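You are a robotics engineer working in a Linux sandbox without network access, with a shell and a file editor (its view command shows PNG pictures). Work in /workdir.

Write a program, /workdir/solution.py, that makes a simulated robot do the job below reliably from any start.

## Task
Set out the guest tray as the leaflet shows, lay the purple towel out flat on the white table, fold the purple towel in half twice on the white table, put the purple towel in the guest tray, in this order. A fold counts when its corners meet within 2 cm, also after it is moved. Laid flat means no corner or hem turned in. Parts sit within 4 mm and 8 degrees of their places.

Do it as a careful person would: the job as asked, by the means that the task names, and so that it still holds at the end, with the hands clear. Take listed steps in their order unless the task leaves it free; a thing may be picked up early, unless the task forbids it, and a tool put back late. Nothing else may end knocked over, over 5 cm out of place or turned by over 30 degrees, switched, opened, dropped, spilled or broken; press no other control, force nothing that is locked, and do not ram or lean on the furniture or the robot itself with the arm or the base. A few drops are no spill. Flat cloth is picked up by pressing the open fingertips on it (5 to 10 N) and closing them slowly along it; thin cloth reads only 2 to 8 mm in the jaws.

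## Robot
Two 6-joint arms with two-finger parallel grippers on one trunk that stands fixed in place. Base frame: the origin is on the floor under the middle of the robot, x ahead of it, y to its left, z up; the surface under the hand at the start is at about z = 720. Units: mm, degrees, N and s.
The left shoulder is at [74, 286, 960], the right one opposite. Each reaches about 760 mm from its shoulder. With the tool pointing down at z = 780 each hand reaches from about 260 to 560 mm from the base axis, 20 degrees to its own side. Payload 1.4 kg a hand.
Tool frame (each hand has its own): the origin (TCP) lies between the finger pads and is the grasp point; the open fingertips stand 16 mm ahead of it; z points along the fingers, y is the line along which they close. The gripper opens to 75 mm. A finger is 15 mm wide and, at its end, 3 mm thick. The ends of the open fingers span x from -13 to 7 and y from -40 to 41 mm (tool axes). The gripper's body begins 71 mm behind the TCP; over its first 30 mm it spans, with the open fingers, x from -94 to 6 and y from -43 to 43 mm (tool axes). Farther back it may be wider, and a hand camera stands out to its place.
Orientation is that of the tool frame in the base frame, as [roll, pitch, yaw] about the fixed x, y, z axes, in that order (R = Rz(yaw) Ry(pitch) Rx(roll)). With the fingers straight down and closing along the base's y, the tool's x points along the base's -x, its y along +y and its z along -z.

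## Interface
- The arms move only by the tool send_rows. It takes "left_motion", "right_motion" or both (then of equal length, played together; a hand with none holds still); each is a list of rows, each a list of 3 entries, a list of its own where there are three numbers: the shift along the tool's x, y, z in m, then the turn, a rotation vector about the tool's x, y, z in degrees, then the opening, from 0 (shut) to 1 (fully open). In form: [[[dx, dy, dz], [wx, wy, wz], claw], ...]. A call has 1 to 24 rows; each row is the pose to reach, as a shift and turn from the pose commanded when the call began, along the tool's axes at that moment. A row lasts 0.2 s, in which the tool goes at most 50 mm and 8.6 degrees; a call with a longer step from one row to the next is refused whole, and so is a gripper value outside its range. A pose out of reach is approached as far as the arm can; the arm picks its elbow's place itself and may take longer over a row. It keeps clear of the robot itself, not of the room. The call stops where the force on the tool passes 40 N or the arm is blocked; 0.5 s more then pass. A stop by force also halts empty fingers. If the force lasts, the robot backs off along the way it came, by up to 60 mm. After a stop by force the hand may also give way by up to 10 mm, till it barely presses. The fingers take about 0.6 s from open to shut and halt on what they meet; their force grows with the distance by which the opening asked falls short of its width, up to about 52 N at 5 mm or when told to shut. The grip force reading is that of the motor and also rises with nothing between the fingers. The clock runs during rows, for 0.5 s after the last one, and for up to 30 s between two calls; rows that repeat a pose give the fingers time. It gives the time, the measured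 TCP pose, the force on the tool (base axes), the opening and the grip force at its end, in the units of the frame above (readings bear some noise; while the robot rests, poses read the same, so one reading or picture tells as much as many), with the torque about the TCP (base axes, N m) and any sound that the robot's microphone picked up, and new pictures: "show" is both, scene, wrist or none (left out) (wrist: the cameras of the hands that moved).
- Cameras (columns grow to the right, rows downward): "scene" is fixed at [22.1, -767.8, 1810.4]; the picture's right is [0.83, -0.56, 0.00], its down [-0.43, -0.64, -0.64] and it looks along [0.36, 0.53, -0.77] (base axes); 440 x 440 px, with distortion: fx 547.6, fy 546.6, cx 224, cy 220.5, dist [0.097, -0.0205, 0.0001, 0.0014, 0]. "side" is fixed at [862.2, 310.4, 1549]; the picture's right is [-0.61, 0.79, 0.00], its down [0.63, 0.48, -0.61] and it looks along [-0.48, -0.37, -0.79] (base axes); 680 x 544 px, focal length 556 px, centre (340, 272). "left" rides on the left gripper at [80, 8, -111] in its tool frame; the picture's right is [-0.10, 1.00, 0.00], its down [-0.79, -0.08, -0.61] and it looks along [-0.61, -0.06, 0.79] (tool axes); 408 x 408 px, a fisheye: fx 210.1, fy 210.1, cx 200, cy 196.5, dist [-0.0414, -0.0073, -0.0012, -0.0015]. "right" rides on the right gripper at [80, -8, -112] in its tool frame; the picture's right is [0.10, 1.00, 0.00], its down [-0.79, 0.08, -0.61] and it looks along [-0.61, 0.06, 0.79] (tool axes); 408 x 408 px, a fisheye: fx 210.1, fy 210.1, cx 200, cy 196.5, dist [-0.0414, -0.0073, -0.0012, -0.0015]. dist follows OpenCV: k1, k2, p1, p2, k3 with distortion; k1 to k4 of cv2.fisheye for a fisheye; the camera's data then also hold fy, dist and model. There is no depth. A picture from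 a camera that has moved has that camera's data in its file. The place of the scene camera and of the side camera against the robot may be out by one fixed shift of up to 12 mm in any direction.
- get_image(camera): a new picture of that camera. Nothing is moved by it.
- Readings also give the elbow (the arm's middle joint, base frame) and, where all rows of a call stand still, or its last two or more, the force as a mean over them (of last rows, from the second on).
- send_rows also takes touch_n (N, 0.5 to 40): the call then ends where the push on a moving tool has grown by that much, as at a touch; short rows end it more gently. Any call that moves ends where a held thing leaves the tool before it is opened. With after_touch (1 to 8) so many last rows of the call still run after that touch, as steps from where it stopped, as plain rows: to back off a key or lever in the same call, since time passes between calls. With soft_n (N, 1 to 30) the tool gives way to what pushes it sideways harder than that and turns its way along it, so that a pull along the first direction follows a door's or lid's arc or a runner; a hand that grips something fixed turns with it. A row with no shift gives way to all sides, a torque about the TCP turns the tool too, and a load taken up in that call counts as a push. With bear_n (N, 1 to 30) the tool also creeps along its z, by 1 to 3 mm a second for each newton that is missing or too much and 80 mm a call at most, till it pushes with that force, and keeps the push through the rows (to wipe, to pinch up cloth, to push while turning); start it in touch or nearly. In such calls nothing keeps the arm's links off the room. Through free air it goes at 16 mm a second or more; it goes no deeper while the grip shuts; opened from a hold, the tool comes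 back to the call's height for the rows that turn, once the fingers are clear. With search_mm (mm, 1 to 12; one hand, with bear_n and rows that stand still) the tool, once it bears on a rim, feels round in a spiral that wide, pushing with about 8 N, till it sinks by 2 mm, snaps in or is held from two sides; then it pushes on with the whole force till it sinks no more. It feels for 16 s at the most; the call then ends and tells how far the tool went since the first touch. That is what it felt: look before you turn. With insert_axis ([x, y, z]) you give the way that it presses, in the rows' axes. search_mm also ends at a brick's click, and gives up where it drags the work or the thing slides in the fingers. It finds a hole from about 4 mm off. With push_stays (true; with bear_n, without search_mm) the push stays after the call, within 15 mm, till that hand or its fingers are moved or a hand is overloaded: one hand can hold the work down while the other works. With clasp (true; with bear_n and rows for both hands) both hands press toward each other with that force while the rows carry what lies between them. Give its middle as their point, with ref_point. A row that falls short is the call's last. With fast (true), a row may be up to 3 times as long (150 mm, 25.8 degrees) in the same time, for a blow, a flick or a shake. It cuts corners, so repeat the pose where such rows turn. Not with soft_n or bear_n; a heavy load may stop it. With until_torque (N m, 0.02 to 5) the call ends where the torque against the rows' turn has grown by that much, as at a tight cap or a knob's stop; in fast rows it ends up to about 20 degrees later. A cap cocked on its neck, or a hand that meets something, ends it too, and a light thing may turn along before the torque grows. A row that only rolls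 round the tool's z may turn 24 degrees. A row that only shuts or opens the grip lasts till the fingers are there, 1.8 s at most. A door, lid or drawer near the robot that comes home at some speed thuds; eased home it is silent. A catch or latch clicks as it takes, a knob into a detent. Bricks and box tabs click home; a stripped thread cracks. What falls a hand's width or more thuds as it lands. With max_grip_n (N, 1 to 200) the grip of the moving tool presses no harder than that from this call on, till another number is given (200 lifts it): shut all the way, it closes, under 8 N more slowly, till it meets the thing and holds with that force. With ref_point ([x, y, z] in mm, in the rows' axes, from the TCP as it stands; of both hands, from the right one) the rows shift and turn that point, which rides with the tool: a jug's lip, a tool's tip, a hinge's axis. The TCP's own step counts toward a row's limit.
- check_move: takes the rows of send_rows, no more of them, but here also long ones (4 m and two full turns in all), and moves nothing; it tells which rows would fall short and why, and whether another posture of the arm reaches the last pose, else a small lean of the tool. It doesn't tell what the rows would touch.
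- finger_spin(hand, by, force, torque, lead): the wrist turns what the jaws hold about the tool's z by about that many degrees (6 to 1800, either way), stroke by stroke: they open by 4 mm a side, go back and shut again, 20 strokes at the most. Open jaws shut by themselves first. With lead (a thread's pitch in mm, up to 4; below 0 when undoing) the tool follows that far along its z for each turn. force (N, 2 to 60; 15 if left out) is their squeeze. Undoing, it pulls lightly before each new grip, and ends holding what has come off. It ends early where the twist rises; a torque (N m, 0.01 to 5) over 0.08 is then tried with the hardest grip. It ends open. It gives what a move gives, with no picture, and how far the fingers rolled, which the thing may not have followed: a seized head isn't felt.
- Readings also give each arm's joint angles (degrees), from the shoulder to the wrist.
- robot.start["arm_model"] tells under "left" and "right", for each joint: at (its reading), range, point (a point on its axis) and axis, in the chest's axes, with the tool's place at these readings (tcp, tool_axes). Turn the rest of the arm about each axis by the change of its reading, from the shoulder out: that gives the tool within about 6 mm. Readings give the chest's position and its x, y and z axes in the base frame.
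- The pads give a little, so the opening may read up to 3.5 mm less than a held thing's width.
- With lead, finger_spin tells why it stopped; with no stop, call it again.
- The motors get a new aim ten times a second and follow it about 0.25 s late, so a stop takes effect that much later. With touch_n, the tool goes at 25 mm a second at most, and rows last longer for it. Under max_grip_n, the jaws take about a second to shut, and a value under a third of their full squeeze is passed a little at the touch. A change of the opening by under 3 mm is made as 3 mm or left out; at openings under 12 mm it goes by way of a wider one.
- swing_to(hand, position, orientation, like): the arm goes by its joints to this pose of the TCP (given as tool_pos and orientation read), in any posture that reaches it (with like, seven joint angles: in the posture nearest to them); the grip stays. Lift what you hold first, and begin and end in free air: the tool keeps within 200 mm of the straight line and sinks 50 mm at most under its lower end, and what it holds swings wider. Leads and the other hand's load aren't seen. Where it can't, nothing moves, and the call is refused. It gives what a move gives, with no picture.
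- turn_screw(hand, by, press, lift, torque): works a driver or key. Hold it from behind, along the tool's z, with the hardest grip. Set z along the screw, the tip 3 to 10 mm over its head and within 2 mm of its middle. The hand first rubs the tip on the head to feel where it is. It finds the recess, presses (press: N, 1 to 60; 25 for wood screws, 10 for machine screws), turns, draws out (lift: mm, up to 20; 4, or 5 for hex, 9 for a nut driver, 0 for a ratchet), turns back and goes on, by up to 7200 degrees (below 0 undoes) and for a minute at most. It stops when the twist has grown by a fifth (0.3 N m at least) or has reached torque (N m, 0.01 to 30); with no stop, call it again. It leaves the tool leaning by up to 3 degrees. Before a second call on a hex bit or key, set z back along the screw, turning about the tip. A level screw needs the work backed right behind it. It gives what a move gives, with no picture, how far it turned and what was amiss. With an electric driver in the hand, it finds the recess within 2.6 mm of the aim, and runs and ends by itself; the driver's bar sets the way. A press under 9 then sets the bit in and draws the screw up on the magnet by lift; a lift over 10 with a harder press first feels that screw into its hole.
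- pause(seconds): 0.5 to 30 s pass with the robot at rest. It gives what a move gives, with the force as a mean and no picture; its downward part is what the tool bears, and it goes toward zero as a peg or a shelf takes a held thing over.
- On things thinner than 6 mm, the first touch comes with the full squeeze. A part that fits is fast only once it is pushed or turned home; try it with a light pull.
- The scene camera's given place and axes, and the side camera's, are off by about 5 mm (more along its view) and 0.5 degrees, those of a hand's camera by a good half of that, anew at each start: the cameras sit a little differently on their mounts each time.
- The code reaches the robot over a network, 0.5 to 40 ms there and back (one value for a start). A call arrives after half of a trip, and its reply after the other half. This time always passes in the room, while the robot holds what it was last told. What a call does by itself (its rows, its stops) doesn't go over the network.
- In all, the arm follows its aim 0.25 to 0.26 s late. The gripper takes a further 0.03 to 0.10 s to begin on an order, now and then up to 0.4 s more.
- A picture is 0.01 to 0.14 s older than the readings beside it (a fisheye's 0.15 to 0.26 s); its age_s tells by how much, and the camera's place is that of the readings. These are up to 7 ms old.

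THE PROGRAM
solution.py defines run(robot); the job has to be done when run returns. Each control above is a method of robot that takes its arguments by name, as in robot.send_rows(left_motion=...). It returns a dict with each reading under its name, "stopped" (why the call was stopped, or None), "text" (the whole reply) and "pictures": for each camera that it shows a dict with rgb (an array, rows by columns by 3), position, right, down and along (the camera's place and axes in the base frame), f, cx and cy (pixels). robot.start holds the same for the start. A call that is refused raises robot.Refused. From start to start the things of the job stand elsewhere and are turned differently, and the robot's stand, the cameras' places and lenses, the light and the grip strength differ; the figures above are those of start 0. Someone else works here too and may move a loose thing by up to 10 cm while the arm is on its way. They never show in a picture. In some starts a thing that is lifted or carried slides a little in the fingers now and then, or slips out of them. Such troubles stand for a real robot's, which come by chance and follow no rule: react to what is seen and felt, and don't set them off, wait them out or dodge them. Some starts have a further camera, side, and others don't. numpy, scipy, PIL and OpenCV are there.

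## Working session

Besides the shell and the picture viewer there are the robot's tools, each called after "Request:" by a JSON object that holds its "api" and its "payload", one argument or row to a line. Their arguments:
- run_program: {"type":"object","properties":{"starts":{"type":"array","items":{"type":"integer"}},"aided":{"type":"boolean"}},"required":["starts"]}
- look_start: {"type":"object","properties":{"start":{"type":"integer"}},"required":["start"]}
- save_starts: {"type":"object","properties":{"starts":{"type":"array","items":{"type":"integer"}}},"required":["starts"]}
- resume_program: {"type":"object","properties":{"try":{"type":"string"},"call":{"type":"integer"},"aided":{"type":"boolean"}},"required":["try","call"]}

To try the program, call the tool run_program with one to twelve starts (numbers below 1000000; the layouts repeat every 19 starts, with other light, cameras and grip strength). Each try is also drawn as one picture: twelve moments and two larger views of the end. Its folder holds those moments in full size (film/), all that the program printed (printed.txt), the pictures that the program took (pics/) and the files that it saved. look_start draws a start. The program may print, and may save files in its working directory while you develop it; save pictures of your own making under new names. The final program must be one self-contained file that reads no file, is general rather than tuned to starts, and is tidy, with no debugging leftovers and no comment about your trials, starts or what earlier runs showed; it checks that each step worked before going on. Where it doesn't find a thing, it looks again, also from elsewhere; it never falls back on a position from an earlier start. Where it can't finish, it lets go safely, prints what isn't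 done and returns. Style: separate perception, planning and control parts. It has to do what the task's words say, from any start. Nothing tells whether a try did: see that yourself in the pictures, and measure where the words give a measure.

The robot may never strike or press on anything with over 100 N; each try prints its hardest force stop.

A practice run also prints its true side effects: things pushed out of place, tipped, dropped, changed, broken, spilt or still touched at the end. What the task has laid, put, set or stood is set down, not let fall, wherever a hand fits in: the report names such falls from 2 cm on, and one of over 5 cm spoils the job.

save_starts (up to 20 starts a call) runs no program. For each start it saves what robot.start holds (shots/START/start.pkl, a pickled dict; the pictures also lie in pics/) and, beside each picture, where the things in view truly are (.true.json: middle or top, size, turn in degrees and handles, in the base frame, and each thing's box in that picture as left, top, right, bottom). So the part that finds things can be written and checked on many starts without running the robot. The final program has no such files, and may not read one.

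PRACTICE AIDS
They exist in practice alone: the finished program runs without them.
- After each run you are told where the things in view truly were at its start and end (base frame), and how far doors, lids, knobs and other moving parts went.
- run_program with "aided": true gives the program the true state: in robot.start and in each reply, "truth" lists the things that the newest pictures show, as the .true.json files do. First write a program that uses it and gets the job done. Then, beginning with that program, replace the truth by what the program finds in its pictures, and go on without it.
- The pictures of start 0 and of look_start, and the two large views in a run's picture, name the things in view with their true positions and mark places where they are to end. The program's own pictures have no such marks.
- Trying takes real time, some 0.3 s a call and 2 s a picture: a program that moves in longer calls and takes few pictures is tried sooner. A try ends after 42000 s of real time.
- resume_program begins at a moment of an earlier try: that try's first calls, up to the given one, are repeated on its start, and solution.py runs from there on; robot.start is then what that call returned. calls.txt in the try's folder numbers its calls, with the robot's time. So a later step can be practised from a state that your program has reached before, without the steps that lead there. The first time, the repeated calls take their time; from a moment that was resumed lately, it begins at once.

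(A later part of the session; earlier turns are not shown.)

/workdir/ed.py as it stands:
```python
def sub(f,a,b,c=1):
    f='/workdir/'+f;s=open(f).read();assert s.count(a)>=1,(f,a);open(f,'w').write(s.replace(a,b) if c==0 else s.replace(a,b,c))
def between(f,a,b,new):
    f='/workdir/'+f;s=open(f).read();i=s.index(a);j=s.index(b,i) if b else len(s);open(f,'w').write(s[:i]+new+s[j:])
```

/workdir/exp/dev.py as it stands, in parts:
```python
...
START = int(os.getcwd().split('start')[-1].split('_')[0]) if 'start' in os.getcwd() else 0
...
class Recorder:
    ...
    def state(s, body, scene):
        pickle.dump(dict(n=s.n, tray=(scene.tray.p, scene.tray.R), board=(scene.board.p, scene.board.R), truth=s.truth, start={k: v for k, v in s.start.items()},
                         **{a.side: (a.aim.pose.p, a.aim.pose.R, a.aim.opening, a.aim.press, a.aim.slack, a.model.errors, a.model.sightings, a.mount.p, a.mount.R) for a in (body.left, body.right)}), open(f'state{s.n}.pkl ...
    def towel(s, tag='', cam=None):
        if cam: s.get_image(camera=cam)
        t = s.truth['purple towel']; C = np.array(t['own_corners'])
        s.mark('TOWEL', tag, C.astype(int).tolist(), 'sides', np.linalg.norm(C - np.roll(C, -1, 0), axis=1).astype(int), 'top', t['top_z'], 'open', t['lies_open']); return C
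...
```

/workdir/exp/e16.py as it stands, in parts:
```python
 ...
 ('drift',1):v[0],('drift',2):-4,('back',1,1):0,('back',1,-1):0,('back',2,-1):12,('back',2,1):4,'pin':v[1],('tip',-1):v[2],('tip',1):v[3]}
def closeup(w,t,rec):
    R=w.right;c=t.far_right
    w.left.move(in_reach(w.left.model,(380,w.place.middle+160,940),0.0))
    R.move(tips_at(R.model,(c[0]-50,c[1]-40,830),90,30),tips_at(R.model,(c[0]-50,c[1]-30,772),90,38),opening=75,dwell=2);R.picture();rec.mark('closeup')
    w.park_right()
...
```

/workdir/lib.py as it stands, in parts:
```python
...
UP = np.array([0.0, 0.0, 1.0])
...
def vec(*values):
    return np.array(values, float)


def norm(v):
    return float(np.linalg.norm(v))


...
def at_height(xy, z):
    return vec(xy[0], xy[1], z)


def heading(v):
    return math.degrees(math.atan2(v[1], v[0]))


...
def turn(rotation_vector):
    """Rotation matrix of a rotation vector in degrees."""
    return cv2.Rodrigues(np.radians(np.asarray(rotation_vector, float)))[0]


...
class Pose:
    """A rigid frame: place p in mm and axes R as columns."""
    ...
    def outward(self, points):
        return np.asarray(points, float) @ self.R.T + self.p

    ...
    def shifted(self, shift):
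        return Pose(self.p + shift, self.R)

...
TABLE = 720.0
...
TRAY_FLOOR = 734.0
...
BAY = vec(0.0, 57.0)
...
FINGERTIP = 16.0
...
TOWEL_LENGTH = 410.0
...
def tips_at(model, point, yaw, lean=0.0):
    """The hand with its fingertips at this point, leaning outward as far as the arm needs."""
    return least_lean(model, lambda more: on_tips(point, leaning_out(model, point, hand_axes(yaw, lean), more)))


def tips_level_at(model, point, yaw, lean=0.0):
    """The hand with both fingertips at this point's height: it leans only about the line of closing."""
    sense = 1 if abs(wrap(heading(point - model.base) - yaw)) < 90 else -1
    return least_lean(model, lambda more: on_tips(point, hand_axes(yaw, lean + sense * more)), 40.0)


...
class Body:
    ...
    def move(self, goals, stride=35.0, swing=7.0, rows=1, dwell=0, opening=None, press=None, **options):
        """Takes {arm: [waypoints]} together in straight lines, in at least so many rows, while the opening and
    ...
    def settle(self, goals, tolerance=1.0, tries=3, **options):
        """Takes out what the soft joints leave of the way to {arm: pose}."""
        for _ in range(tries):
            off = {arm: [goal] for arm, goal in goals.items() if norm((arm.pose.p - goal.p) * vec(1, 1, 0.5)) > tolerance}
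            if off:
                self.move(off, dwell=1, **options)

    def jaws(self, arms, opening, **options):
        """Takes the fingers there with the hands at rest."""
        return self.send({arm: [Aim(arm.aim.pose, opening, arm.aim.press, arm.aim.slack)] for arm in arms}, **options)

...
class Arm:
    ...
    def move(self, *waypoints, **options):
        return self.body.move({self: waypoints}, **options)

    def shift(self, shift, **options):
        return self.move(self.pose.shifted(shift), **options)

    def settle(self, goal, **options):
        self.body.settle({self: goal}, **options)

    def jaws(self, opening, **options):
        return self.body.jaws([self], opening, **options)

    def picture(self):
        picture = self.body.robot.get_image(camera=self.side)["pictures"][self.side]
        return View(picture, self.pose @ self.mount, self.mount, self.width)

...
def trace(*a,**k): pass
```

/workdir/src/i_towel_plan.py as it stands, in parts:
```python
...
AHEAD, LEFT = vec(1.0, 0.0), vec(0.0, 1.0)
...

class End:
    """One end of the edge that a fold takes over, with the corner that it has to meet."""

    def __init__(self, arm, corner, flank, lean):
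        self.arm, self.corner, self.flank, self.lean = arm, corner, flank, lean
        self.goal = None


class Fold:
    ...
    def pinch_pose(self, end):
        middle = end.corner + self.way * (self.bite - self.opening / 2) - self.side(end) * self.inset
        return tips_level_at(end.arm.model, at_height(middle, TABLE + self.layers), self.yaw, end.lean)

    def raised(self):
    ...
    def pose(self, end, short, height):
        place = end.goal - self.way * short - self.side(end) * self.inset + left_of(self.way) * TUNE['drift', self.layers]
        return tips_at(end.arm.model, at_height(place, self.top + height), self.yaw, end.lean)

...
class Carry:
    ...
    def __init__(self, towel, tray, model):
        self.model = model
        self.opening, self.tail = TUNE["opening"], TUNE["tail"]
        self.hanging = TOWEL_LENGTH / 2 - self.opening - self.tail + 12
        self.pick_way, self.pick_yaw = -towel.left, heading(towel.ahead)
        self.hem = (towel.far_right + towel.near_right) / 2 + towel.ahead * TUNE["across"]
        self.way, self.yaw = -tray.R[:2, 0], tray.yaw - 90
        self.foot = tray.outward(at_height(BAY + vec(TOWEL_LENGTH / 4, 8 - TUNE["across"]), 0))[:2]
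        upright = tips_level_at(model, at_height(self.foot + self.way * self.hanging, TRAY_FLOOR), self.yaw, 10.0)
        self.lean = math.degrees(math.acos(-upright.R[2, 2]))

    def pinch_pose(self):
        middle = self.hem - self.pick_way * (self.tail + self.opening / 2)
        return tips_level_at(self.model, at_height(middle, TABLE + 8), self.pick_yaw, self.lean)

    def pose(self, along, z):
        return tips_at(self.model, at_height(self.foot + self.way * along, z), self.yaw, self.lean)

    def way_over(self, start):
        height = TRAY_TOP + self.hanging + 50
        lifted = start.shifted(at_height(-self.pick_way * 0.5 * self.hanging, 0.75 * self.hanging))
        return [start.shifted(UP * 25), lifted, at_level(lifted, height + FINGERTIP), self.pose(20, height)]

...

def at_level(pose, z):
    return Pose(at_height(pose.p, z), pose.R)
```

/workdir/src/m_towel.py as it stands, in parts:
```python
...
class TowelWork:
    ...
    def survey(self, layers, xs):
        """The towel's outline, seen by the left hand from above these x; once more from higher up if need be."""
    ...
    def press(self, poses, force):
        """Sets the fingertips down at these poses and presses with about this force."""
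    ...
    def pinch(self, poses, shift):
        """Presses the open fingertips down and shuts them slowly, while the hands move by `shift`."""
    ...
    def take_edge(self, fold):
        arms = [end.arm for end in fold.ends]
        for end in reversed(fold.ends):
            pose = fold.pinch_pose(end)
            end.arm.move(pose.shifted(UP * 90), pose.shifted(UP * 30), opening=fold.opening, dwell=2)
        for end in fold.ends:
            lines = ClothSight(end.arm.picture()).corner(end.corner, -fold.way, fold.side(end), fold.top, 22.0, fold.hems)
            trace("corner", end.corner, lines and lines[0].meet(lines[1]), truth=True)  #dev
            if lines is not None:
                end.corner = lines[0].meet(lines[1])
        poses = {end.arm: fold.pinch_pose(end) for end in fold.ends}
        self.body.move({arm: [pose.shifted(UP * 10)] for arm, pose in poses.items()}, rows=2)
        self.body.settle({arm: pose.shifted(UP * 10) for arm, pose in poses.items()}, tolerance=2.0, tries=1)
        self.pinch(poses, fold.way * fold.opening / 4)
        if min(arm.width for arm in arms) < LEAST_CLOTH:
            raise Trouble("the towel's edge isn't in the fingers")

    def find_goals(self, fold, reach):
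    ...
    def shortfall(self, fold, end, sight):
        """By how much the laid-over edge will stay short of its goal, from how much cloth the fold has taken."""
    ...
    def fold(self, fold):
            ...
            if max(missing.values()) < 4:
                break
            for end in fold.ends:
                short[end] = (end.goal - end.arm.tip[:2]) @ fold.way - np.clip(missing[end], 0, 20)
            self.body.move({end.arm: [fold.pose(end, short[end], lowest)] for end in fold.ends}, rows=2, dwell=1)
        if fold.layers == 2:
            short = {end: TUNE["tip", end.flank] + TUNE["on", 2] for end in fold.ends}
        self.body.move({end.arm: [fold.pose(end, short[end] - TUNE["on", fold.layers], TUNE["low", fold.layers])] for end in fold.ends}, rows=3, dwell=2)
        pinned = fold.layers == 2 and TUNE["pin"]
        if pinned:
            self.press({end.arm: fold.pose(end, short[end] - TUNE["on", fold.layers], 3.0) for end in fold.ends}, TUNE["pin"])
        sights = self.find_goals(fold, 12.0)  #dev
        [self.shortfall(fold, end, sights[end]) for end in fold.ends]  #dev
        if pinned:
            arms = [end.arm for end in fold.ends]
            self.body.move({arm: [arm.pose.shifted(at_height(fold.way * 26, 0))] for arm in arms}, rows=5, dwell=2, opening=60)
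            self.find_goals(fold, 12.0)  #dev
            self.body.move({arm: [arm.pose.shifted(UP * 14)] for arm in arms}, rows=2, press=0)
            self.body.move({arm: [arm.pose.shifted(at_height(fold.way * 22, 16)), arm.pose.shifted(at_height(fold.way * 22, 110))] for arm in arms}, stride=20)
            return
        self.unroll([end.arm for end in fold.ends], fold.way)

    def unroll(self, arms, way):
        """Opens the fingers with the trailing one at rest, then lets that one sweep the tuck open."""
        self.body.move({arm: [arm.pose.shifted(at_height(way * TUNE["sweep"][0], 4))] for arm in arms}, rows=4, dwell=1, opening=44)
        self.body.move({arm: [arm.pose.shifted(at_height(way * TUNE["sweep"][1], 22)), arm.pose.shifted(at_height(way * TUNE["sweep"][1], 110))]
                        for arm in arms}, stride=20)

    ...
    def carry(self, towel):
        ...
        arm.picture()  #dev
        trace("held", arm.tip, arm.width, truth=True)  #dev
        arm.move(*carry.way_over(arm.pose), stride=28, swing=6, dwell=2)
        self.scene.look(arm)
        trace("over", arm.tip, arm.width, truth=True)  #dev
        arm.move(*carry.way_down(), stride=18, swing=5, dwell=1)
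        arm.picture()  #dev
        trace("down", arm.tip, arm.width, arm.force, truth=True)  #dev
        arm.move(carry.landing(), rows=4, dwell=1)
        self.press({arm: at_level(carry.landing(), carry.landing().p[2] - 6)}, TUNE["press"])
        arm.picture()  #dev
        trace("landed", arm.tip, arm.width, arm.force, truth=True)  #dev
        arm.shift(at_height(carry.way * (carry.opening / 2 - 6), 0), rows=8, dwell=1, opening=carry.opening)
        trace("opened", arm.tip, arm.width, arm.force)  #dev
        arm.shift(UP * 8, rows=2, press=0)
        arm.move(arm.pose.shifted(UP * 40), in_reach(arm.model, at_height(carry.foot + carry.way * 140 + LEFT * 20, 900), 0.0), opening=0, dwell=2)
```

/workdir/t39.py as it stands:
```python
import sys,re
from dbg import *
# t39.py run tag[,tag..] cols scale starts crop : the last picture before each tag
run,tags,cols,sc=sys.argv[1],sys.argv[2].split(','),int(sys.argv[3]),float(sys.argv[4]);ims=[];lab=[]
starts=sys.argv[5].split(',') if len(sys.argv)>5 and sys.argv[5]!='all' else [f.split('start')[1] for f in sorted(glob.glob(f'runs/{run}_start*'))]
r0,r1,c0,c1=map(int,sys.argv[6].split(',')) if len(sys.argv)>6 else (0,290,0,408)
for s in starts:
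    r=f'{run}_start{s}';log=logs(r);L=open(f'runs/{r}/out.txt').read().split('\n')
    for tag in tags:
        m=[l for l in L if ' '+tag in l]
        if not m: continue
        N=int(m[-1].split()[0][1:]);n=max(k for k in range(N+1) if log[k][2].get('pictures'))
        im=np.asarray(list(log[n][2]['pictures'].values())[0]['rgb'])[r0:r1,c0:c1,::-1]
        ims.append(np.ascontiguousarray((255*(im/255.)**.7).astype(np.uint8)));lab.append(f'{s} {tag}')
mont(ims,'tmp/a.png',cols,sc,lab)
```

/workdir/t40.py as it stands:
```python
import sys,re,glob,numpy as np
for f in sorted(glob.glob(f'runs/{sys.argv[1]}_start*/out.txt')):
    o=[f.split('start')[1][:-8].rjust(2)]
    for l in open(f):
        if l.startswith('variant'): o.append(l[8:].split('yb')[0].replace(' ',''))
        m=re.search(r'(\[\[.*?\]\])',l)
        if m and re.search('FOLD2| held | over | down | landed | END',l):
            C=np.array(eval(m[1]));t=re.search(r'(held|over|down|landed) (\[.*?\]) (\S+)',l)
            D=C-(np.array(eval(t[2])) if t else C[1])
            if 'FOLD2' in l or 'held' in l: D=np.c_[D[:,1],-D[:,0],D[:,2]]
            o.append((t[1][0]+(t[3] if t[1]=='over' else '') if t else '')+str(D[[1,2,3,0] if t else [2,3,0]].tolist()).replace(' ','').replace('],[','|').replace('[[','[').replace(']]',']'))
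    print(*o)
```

View /workdir/tmp/a.png

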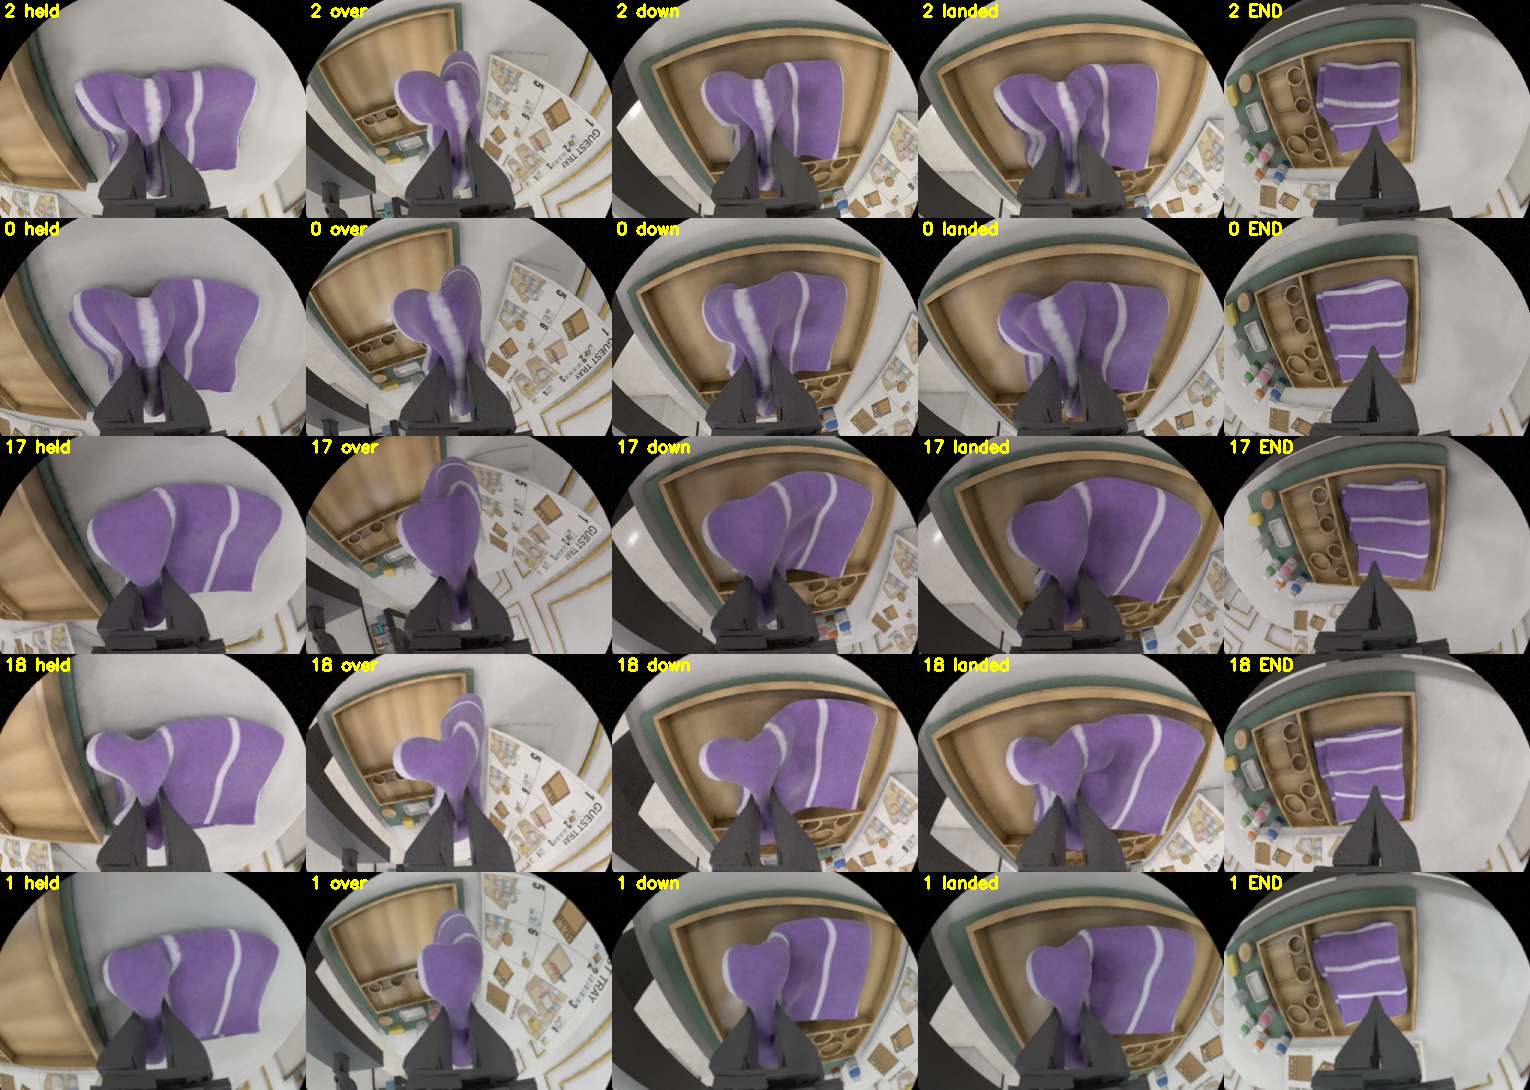

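```bash
cd /workdir && grep -h "pinched" runs/019_start*/out.txt | awk '{print $7,$11}' | paste - - - | tr '\n' ';'; echo
cat > tmp/ed1.py <<'E'
from ed import *
f='src/i_towel_plan.py'
sub(f,'''        return tips_level_at(end.arm.model, at_height(middle, TABLE + self.layers), self.yaw, end.lean)
''','''        level = tips_level_at(end.arm.model, at_height(middle, TABLE + self.layers), self.yaw, end.lean)
        return tilted(level, self.way, TUNE["tilt", self.layers])
''')
sub(f,'class End:','''def tilted(pose, way, degrees):
    """Turned about its fingertips so that the finger toward `way` stands higher."""
    tips, rotation = pose.outward(UP * FINGERTIP), turn(vec(way[1], -way[0], 0) * degrees)
    return Pose(tips + rotation @ (pose.p - tips), rotation @ pose.R)


class End:''')
between(f,'        self.hanging = TOWEL_LENGTH / 2','    def pinch_pose(self):\n        middle = self.hem','''        self.hanging = TOWEL_LENGTH / 2 - self.opening - self.tail
        self.pick_way, self.pick_yaw = -towel.left, heading(towel.ahead)
        self.hem = (towel.far_right + towel.near_right) / 2 + towel.ahead * TUNE["across"]
        self.way, self.yaw = -tray.R[:2, 0], tray.yaw - 90
        landing = -98 + self.tail + (26 if TUNE["push"] else self.opening)
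        self.foot = tray.outward(at_height(BAY + vec(landing, 8 - TUNE["across"]), 0))[:2]
        upright = tips_level_at(model, at_height(self.foot, TRAY_FLOOR), self.yaw, 10.0 + TUNE["across"] / 4)
        self.lean = math.degrees(math.acos(-upright.R[2, 2]))

''')
sub(f,'''        return tips_level_at(self.model, at_height(middle, TABLE + 8), self.pick_yaw, self.lean)
''','''        level = tips_level_at(self.model, at_height(middle, TABLE + 8), self.pick_yaw, self.lean)
        return tilted(level, -self.pick_way, 6.0 if self.tail < 0 else 0.0)
''')
between(f,'        return [start.shifted(UP * 25), lifted','def at_level','''        return [start.shifted(UP * 25), lifted, at_level(lifted, height + FINGERTIP), self.pose(TUNE["return"] - 0.7 * self.hanging, height)]

    def way_down(self):
        """Draws the cloth out along the floor while the hems stay clear of it."""
        shares = ((0.66, 1.0), (0.45, 0.88), (0.2, 0.68))
        return [self.pose(TUNE["return"] - along * self.hanging, TRAY_FLOOR + up * (self.hanging + 30)) for along, up in shares] + [
            self.pose(TUNE["return"], TRAY_FLOOR + 64)]

    def landing(self):
        """Comes down backward, so that the hems turn outward."""
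        return [self.pose(TUNE["return"], TRAY_FLOOR + 46), self.pose(0, TRAY_FLOOR + 16)]


''')
f='src/m_towel.py'
sub(f,'''        arm.move(carry.landing(), rows=4, dwell=1)
        self.press({arm: at_level(carry.landing(), carry.landing().p[2] - 6)}, TUNE["press"])
''','''        arm.move(*carry.landing(), stride=12, dwell=1)
        self.press({arm: carry.landing()[-1].shifted(UP * -8)}, TUNE["press"])
''')
sub(f,'carry.way * (carry.opening / 2 - 6), 0)','carry.way * (carry.opening / 2 - 6) * (-1 if TUNE["push"] else 1), 0)')
sub(f,'carry.foot + carry.way * 140 + LEFT * 20','carry.foot + LEFT * 20')
between(f,'        pinned = fold.layers == 2','        self.unroll([end.arm','''        sights = self.find_goals(fold, 12.0)  #dev
        [self.shortfall(fold, end, sights[end]) for end in fold.ends]  #dev
''')
sub(f,'''        self.pinch(poses, fold.way * fold.opening / 4)
''','''        self.pinch(poses, fold.way * fold.opening / 4)
        if fold.layers == 2 and TUNE["grip"]:
            self.body.jaws(arms, 0, max_grip_n=TUNE["grip"])
''')
sub(f,'''        self.unroll([end.arm for end in fold.ends], fold.way)
''','''        self.unroll([end.arm for end in fold.ends], fold.way)
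        if fold.layers == 2 and TUNE["grip"]:
            self.body.jaws([self.left, self.right], 44, max_grip_n=200)
''')
E
python tmp/ed1.py
python - <<'E'
s=open('/workdir/exp/e16.py').read()
i=s.index('def closeup')
head='''#        h grip | opening tail across return push
TABLEV={2:(14,0,66,-8,10,25,0),3:(20,0,75,-8,25,25,1),7:(26,0,75,-8,38,25,0),9:(14,10,66,0,25,25,1),16:(20,10,75,0,10,25,1),0:(26,10,75,-8,10,25,1),
 5:(17,0,66,-8,25,15,0),15:(23,0,75,0,38,25,1),1:(20,0,66,0,38,25,0),12:(17,10,75,-8,25,15,0),17:(23,10,66,-8,38,15,1),18:(20,10,75,0,25,25,0)}
v=TABLEV.get(START%19,TABLEV[2])
TUNE={("on",1):14,("on",2):12,("low",1):14,("low",2):14,"sweep":(22,15),('bite',1):30,('bite',2):44,('outside',1):18,('outside',2):18,'press':4,'opening':v[2]*1.,'tail':v[3],'across':v[4],'return':v[5],'push':v[6],'leans':(25,-20),('stripe',1):7,('stripe',-1):0,
 ('drift',1):15,('drift',2):-4,('back',1,1):0,('back',1,-1):0,('back',2,-1):12,('back',2,1):4,('tip',-1):60,('tip',1):52,('tilt',1):0,('tilt',2):5,'grip':v[1]}
def roll(w,t,rec,h,d,tag):
    L=w.left;p=t.near_right+t.ahead*(24-d[0]/4)+t.left*58;yaw=heading(t.ahead);d3=at_height(t.ahead*d[0]+t.left*d[1],0)
    P=tips_level_at(L.model,at_height(p,TABLE+h),yaw)
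    L.move(at_level(P,TABLE+52+16),opening=60,dwell=1);L.move(P,rows=4,dwell=1);L.settle(P,tolerance=1.5,tries=1);a=L.tip;f=L.force
    if norm(d3): L.move(P.shifted(d3),rows=4,dwell=1)
    b=L.tip;L.shift(UP*45,rows=3,dwell=2);L.picture();trace('roll',tag,list(d),a,b,f,L.force,rec.truth['purple towel']['top_z'],truth=True)
def pat(w,t,rec):
    L=w.left;P=tips_level_at(L.model,at_height(t.far_right-t.ahead*26+t.left*16,TABLE+9),heading(t.ahead))
    L.move(at_level(P,TABLE+70),opening=12,dwell=1);L.move(P.shifted(UP*10),rows=3);w.press({L:P},6);L.shift(UP*8,rows=2,press=0);L.shift(UP*50,dwell=2);L.picture();trace('roll','pat',[0,0],L.tip,L.tip,L.force,L.force,rec.truth['purple towel']['top_z'],truth=True)
'''
body=s[i:].replace("    closeup(w,t,rec)\n","""    for tag,d in(('sq',(0,0)),('x+',(12,0)),('y-',(0,-10)),('x-',(-8,0)),('y+',(0,8))): roll(w,t,rec,v[0],d,tag)
    pat(w,t,rec)
    closeup(w,t,rec)
    t=w.survey(4,(410,)) if not rec.fake else t;rec.towel('TRIMMED');rec.state(body,scene)
""").replace("tips_at(R.model,(c[0]-50,c[1]-40,830),90,30),tips_at(R.model,(c[0]-50,c[1]-30,772),90,38)","tips_at(R.model,(c[0]-20,c[1]+10,830),90,20),tips_at(R.model,(c[0]-20,c[1]+30,785),90,22)")
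open('/workdir/exp/e17.py','w').write(head+body)
E
python build.py exp/e17.py && python dry.py 2 3 9 15 16 17 2>&1 | grep -v "^#\|^variant" | cut -c1-250
```

```text
4.1 2.9	7.2 7.2	15.9 ;4.1 3.0	8.1 8.9	15.5 ;8.1 2.8	8.5 11.5	16.1 ;4.1 2.9	8.8 6.9	15.0 ;4.0 8.6	7.6 3.2	11.3 ;6.5 2.9	5.2 7.0	17.8 ;3.8 3.8	7.7 7.4	12.8 ;7.4 3.2	6.0 9.8	14.6 ;4.0 4.0	6.5 6.8	12.7 ;4.1 3.2	7.5 7.0	12.5 ;5.9 2.7	3.1 6.6	11.3 ;4.0 3.4	7.8 10.5	14.5 ;
===== 2
   LIMIT 71 right [ 46.  69.  43.  52.  90. -44.] [466.  77. 780.]
===== 3
   LIMIT 12 right [-53.  -2.  98.  80.  90. -53.] [ 182. -519. 1014.]
   LIMIT 71 right [ 43.  69.  43.  59.  90. -47.] [467.  33. 780.]
===== 9
   LIMIT 6 left [26. 56. 43. 69. 93. 32.] [504.  62. 885.]
   LIMIT 50 right [ 66.  66.  42.  63.  86. -24.] [274. 165. 803.]
   LIMIT 69 right [ 53.  72.  42.  36.  91. -37.] [445. 172. 768.]
===== 15
   LIMIT 6 left [43. 55. 43. 67. 91. 80.] [431. -98. 902.]
   LIMIT 70 right [ 45.  70.  42.  57.  90. -45.] [459.  52. 769.]
   LIMIT 221 left [ 58.  77.  42.  46.  80. -31.] [ 346. -167.  710.]
===== 16
   LIMIT 84 right [ 53.  72.  42.  36.  91. -37.] [445. 172. 768.]
   LIMIT 86 right [ 51.  60.  43.  39.  90. -39.] [471. 171. 889.]
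   LIMIT 152 right [ 50.  69.  42.  42.  73. -41.] [423. 169. 786.]
===== 17
   LIMIT 12 right [-4.  6. 91. 81. 90. -4.] [ 321. -320. 1012.]
   LIMIT 84 right [ 45.  71.  41.  58.  90. -45.] [459.  52. 769.]
   LIMIT 85 right [ 44.  65.  43.  57.  90. -46.] [475.  53. 817.]
```

```bash
cd /workdir && ls && wc -l src/*.py
```

```text
build.py
dbg.py
dry.py
ed.py
exp
lastrun.py
lib.py
pics
pics.py
runs
shots
solution.py
src
start0
t1.py
t10.py
t11.py
t12.py
t13.py
t14.py
t15.py
t16.py
t17.py
t18.py
t2.py
t20.py
t21.py
t22.py
t23.py
t24.py
t25.py
t26.py
t27.py
t28.py
t29.py
t3.py
t30.py
t31.py
t32.py
t33.py
t34.py
t35.py
t36.py
t37.py
t38.py
t39.py
t4.py
t40.py
t5.py
t6.py
t7.py
t8.py
t9.py
tmp
tools_mont.py
   93 src/a_geometry.py
   36 src/b_shapes.py
  177 src/c_camera.py
  100 src/d_tray.py
  146 src/f_towel.py
  115 src/g_kinematics.py
   46 src/h_plan.py
  218 src/i_towel_plan.py
  177 src/j_control.py
   72 src/k_scene.py
  206 src/m_towel.py
 1386 total
```

```bash
cd /workdir && cat exp/e17.py && cat exp/dev.py
```

```text
#        h grip | opening tail across return push
TABLEV={2:(14,0,66,-8,10,25,0),3:(20,0,75,-8,25,25,1),7:(26,0,75,-8,38,25,0),9:(14,10,66,0,25,25,1),16:(20,10,75,0,10,25,1),0:(26,10,75,-8,10,25,1),
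 5:(17,0,66,-8,25,15,0),15:(23,0,75,0,38,25,1),1:(20,0,66,0,38,25,0),12:(17,10,75,-8,25,15,0),17:(23,10,66,-8,38,15,1),18:(20,10,75,0,25,25,0)}
v=TABLEV.get(START%19,TABLEV[2])
TUNE={("on",1):14,("on",2):12,("low",1):14,("low",2):14,"sweep":(22,15),('bite',1):30,('bite',2):44,('outside',1):18,('outside',2):18,'press':4,'opening':v[2]*1.,'tail':v[3],'across':v[4],'return':v[5],'push':v[6],'leans':(25,-20),('stripe',1):7,('stripe',-1):0,
 ('drift',1):15,('drift',2):-4,('back',1,1):0,('back',1,-1):0,('back',2,-1):12,('back',2,1):4,('tip',-1):60,('tip',1):52,('tilt',1):0,('tilt',2):5,'grip':v[1]}
def roll(w,t,rec,h,d,tag):
    L=w.left;p=t.near_right+t.ahead*(24-d[0]/4)+t.left*58;yaw=heading(t.ahead);d3=at_height(t.ahead*d[0]+t.left*d[1],0)
    P=tips_level_at(L.model,at_height(p,TABLE+h),yaw)
    L.move(at_level(P,TABLE+52+16),opening=60,dwell=1);L.move(P,rows=4,dwell=1);L.settle(P,tolerance=1.5,tries=1);a=L.tip;f=L.force
    if norm(d3): L.move(P.shifted(d3),rows=4,dwell=1)
    b=L.tip;L.shift(UP*45,rows=3,dwell=2);L.picture();trace('roll',tag,list(d),a,b,f,L.force,rec.truth['purple towel']['top_z'],truth=True)
def pat(w,t,rec):
    L=w.left;P=tips_level_at(L.model,at_height(t.far_right-t.ahead*26+t.left*16,TABLE+9),heading(t.ahead))
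    L.move(at_level(P,TABLE+70),opening=12,dwell=1);L.move(P.shifted(UP*10),rows=3);w.press({L:P},6);L.shift(UP*8,rows=2,press=0);L.shift(UP*50,dwell=2);L.picture();trace('roll','pat',[0,0],L.tip,L.tip,L.force,L.force,rec.truth['purple towel']['top_z'],truth=True)
def closeup(w,t,rec):
    R=w.right;c=t.far_right
    w.left.move(in_reach(w.left.model,(380,w.place.middle+160,940),0.0))
    R.move(tips_at(R.model,(c[0]-20,c[1]+10,830),90,20),tips_at(R.model,(c[0]-20,c[1]+30,785),90,22),opening=75,dwell=2);R.picture();rec.mark('closeup')
    w.park_right()
def experiment(robot):
    rec,body,scene,L,R=begin(robot)
    w=TowelWork(body,scene)
    if rec.fake:
        C=[np.array(rec.truth['purple towel']['own_corners'])[:,:2]];p=w.place
        def rect(c,hx,hy,h=0,hems=(True,False)): return Outline([np.array(c)+turned(vec(a*hx,b*hy),h) for a,b in((1,-1),(1,1),(-1,1),(-1,-1))],1,hems)
        seq=[Outline(C[0],1,(True,False)),rect((p.near+205,p.middle),205,135),rect((394,p.middle),102,135),rect((432,p.middle+90),102,135,-43),rect(p.turned,135,102,4,(False,True)),rect((392,p.turned[1]),68,102,0,(False,True))]
        if C[0][:2,0].mean()<p.far-30: seq.insert(1,rect((p.far-120,p.middle),120,135))
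        globals()['find_towel']=lambda *a:seq.pop(0)
        ClothSight.corner=ClothSight.edge=ClothSight.stripe=lambda *a,**k:None;scene.look=lambda a:a.picture()
    say('variant',v,'yb',w.place.board_side)
    w.park_right()
    t=w.lay_flat();rec.towel('FLAT')
    t=w.fold_once(t);rec.towel('FOLD1')
    t=w.turn_doubled(t);rec.towel('TURNED');rec.state(body,scene)
    t=w.fold_again(t);rec.towel('FOLD2');rec.state(body,scene)
    for tag,d in(('sq',(0,0)),('x+',(12,0)),('y-',(0,-10)),('x-',(-8,0)),('y+',(0,8))): roll(w,t,rec,v[0],d,tag)
    pat(w,t,rec)
    closeup(w,t,rec)
    t=w.survey(4,(410,)) if not rec.fake else t;rec.towel('TRIMMED');rec.state(body,scene)
    w.carry(t);rec.towel('END','left');0
# ---------------------------------------------------------------- development harness
import os, pickle, builtins, traceback
np.set_printoptions(precision=1, suppress=True, linewidth=220)
START = int(os.getcwd().split('start')[-1].split('_')[0]) if 'start' in os.getcwd() else 0
VARIANT = START // 19
_out = open('out.txt', 'w') if 'runs' in os.getcwd() else None
def say(*a): builtins.print(*a, file=_out, flush=True)
def wall():
    open('.t', 'w').write('x'); return os.stat('.t').st_mtime
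class Recorder:
    def __init__(s, robot):
        s.robot = robot; s.start = robot.start; s.Refused = robot.Refused; s.truth = {}; s.n = 0; s.t0 = wall(); s.f = open('log.pkl', 'wb'); s.clock = 0
        s.keep('start', {}, robot.start)
    def keep(s, name, kw, res):
        for t in res.get('truth', []): s.truth[t['name']] = t
        s.clock = res.get('clock', s.clock)
        pickle.dump((name, kw, res), s.f); s.f.flush(); return res
    def __getattr__(s, name):
        def call(**kw):
            s.n += 1
            res = s.keep(name, kw, getattr(s.robot, name)(**kw))
            odd = [f'{k}:{str(v)[:70]}' for k, v in res.items() if ('short' in k or 'sound' in k or 'reach' in k) and v]
            if res.get('stopped') or odd: say(f'   #{s.n} t={s.clock}', (res.get('stopped') or '')[:90], odd or '')
            return res
        return call
    def mark(s, *a): say(f'#{s.n} t={s.clock:.0f} w={wall() - s.t0:.0f}', *a)
    def state(s, body, scene):
        pickle.dump(dict(n=s.n, tray=(scene.tray.p, scene.tray.R), board=(scene.board.p, scene.board.R), truth=s.truth, start={k: v for k, v in s.start.items()},
                         **{a.side: (a.aim.pose.p, a.aim.pose.R, a.aim.opening, a.aim.press, a.aim.slack, a.model.errors, a.model.sightings, a.mount.p, a.mount.R) for a in (body.left, body.right)}), open(f'state{s.n}.pkl', 'wb'))
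    def towel(s, tag='', cam=None):
        if cam: s.get_image(camera=cam)
        t = s.truth['purple towel']; C = np.array(t['own_corners'])
        s.mark('TOWEL', tag, C.astype(int).tolist(), 'sides', np.linalg.norm(C - np.roll(C, -1, 0), axis=1).astype(int), 'top', t['top_z'], 'open', t['lies_open']); return C
REC = []
def fmt(a):
    if isinstance(a, (tuple, list)) and any(isinstance(b, np.ndarray) for b in a): return ' '.join(fmt(b) for b in a) + ' |'
    return str(np.round(a).astype(int).tolist()).replace(' ', '') if isinstance(a, np.ndarray) else str(a).replace(', ', ',')
def trace(*a, truth=False):
    t = REC[0].truth.get('purple towel') if truth else None
    REC[0].mark(*[fmt(b) for b in a], *(['TRUE', fmt(np.array(t['own_corners'])), t['lies_open']] if t else []))
def begin(robot, teach=('left', 'right')):
    rec = Recorder(robot); REC[:] = [rec]; body = Body(rec); scene = Scene(body); L, R = body.left, body.right
    if rec.truth:
        t = rec.truth['bamboo guest tray']['centre']; scene.tray = on_floor(t); scene.board = scene.tray @ on_floor(BOARD_MIDDLE)
    rec.fake = getattr(type(robot), 'fake', False)
    if rec.fake: scene.sight_tray = lambda arm: True; scene.look = lambda arm: None
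    scene.find_tray(); T = scene.tray.p
    def P(x, y, z, *a): return Pose((T[0] + x, T[1] + y, z), hand_axes(*a))
    if 'left' in teach:
        scene.teach(L, [in_reach(L.model, (T[0] + x, T[1] + y, z), yaw, lean) for x, y, z, yaw, lean in ((-20, 150, 890, -70, 10), (70, 130, 860, -20, 15), (20, 110, 900, 50, 0))])
    L.move(Pose((330, max(T[1] + 450, 250), 930), hand_axes(0, 10)))
    if 'right' in teach:
        scene.teach(R, [in_reach(R.model, (T[0] + x, T[1] + y, z), yaw, lean) for x, y, z, yaw, lean in ((0, -120, 930, 0, 10), (0, -60, 880, -60, 0), (20, 0, 880, 30, 20), (-30, 130, 880, 80, 25))])
    rec.mark('taught')
    return rec, body, scene, L, R
def resumed(robot, path):
    S = pickle.load(open(path, 'rb')); now = robot.start; rec = Recorder(robot); REC[:] = [rec]; rec.start = S['start']; rec.truth = {**S['truth'], **rec.truth}; rec.fake = False
    body = Body(rec); scene = Scene(body); scene.tray = Pose(*S['tray']); scene.board = Pose(*S['board'])
    for a in (body.left, body.right):
        v = S[a.side]; a.aim = Aim(Pose(v[0], v[1]), *v[2:5]); a.model.errors, a.model.sightings, a.mount = v[5], v[6], Pose(v[7], v[8])
    body.pause(0.5)
    return rec, body, scene, body.left, body.right
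def run(robot):
    try: experiment(robot)
    except Exception: say('CRASH', *[l.split(', ', 1)[-1][:150] for l in traceback.format_exc().split('\n')[1:] if l.startswith('  File') or not l.startswith(' ')][-6:]); builtins.print('failed, see out.txt')
```

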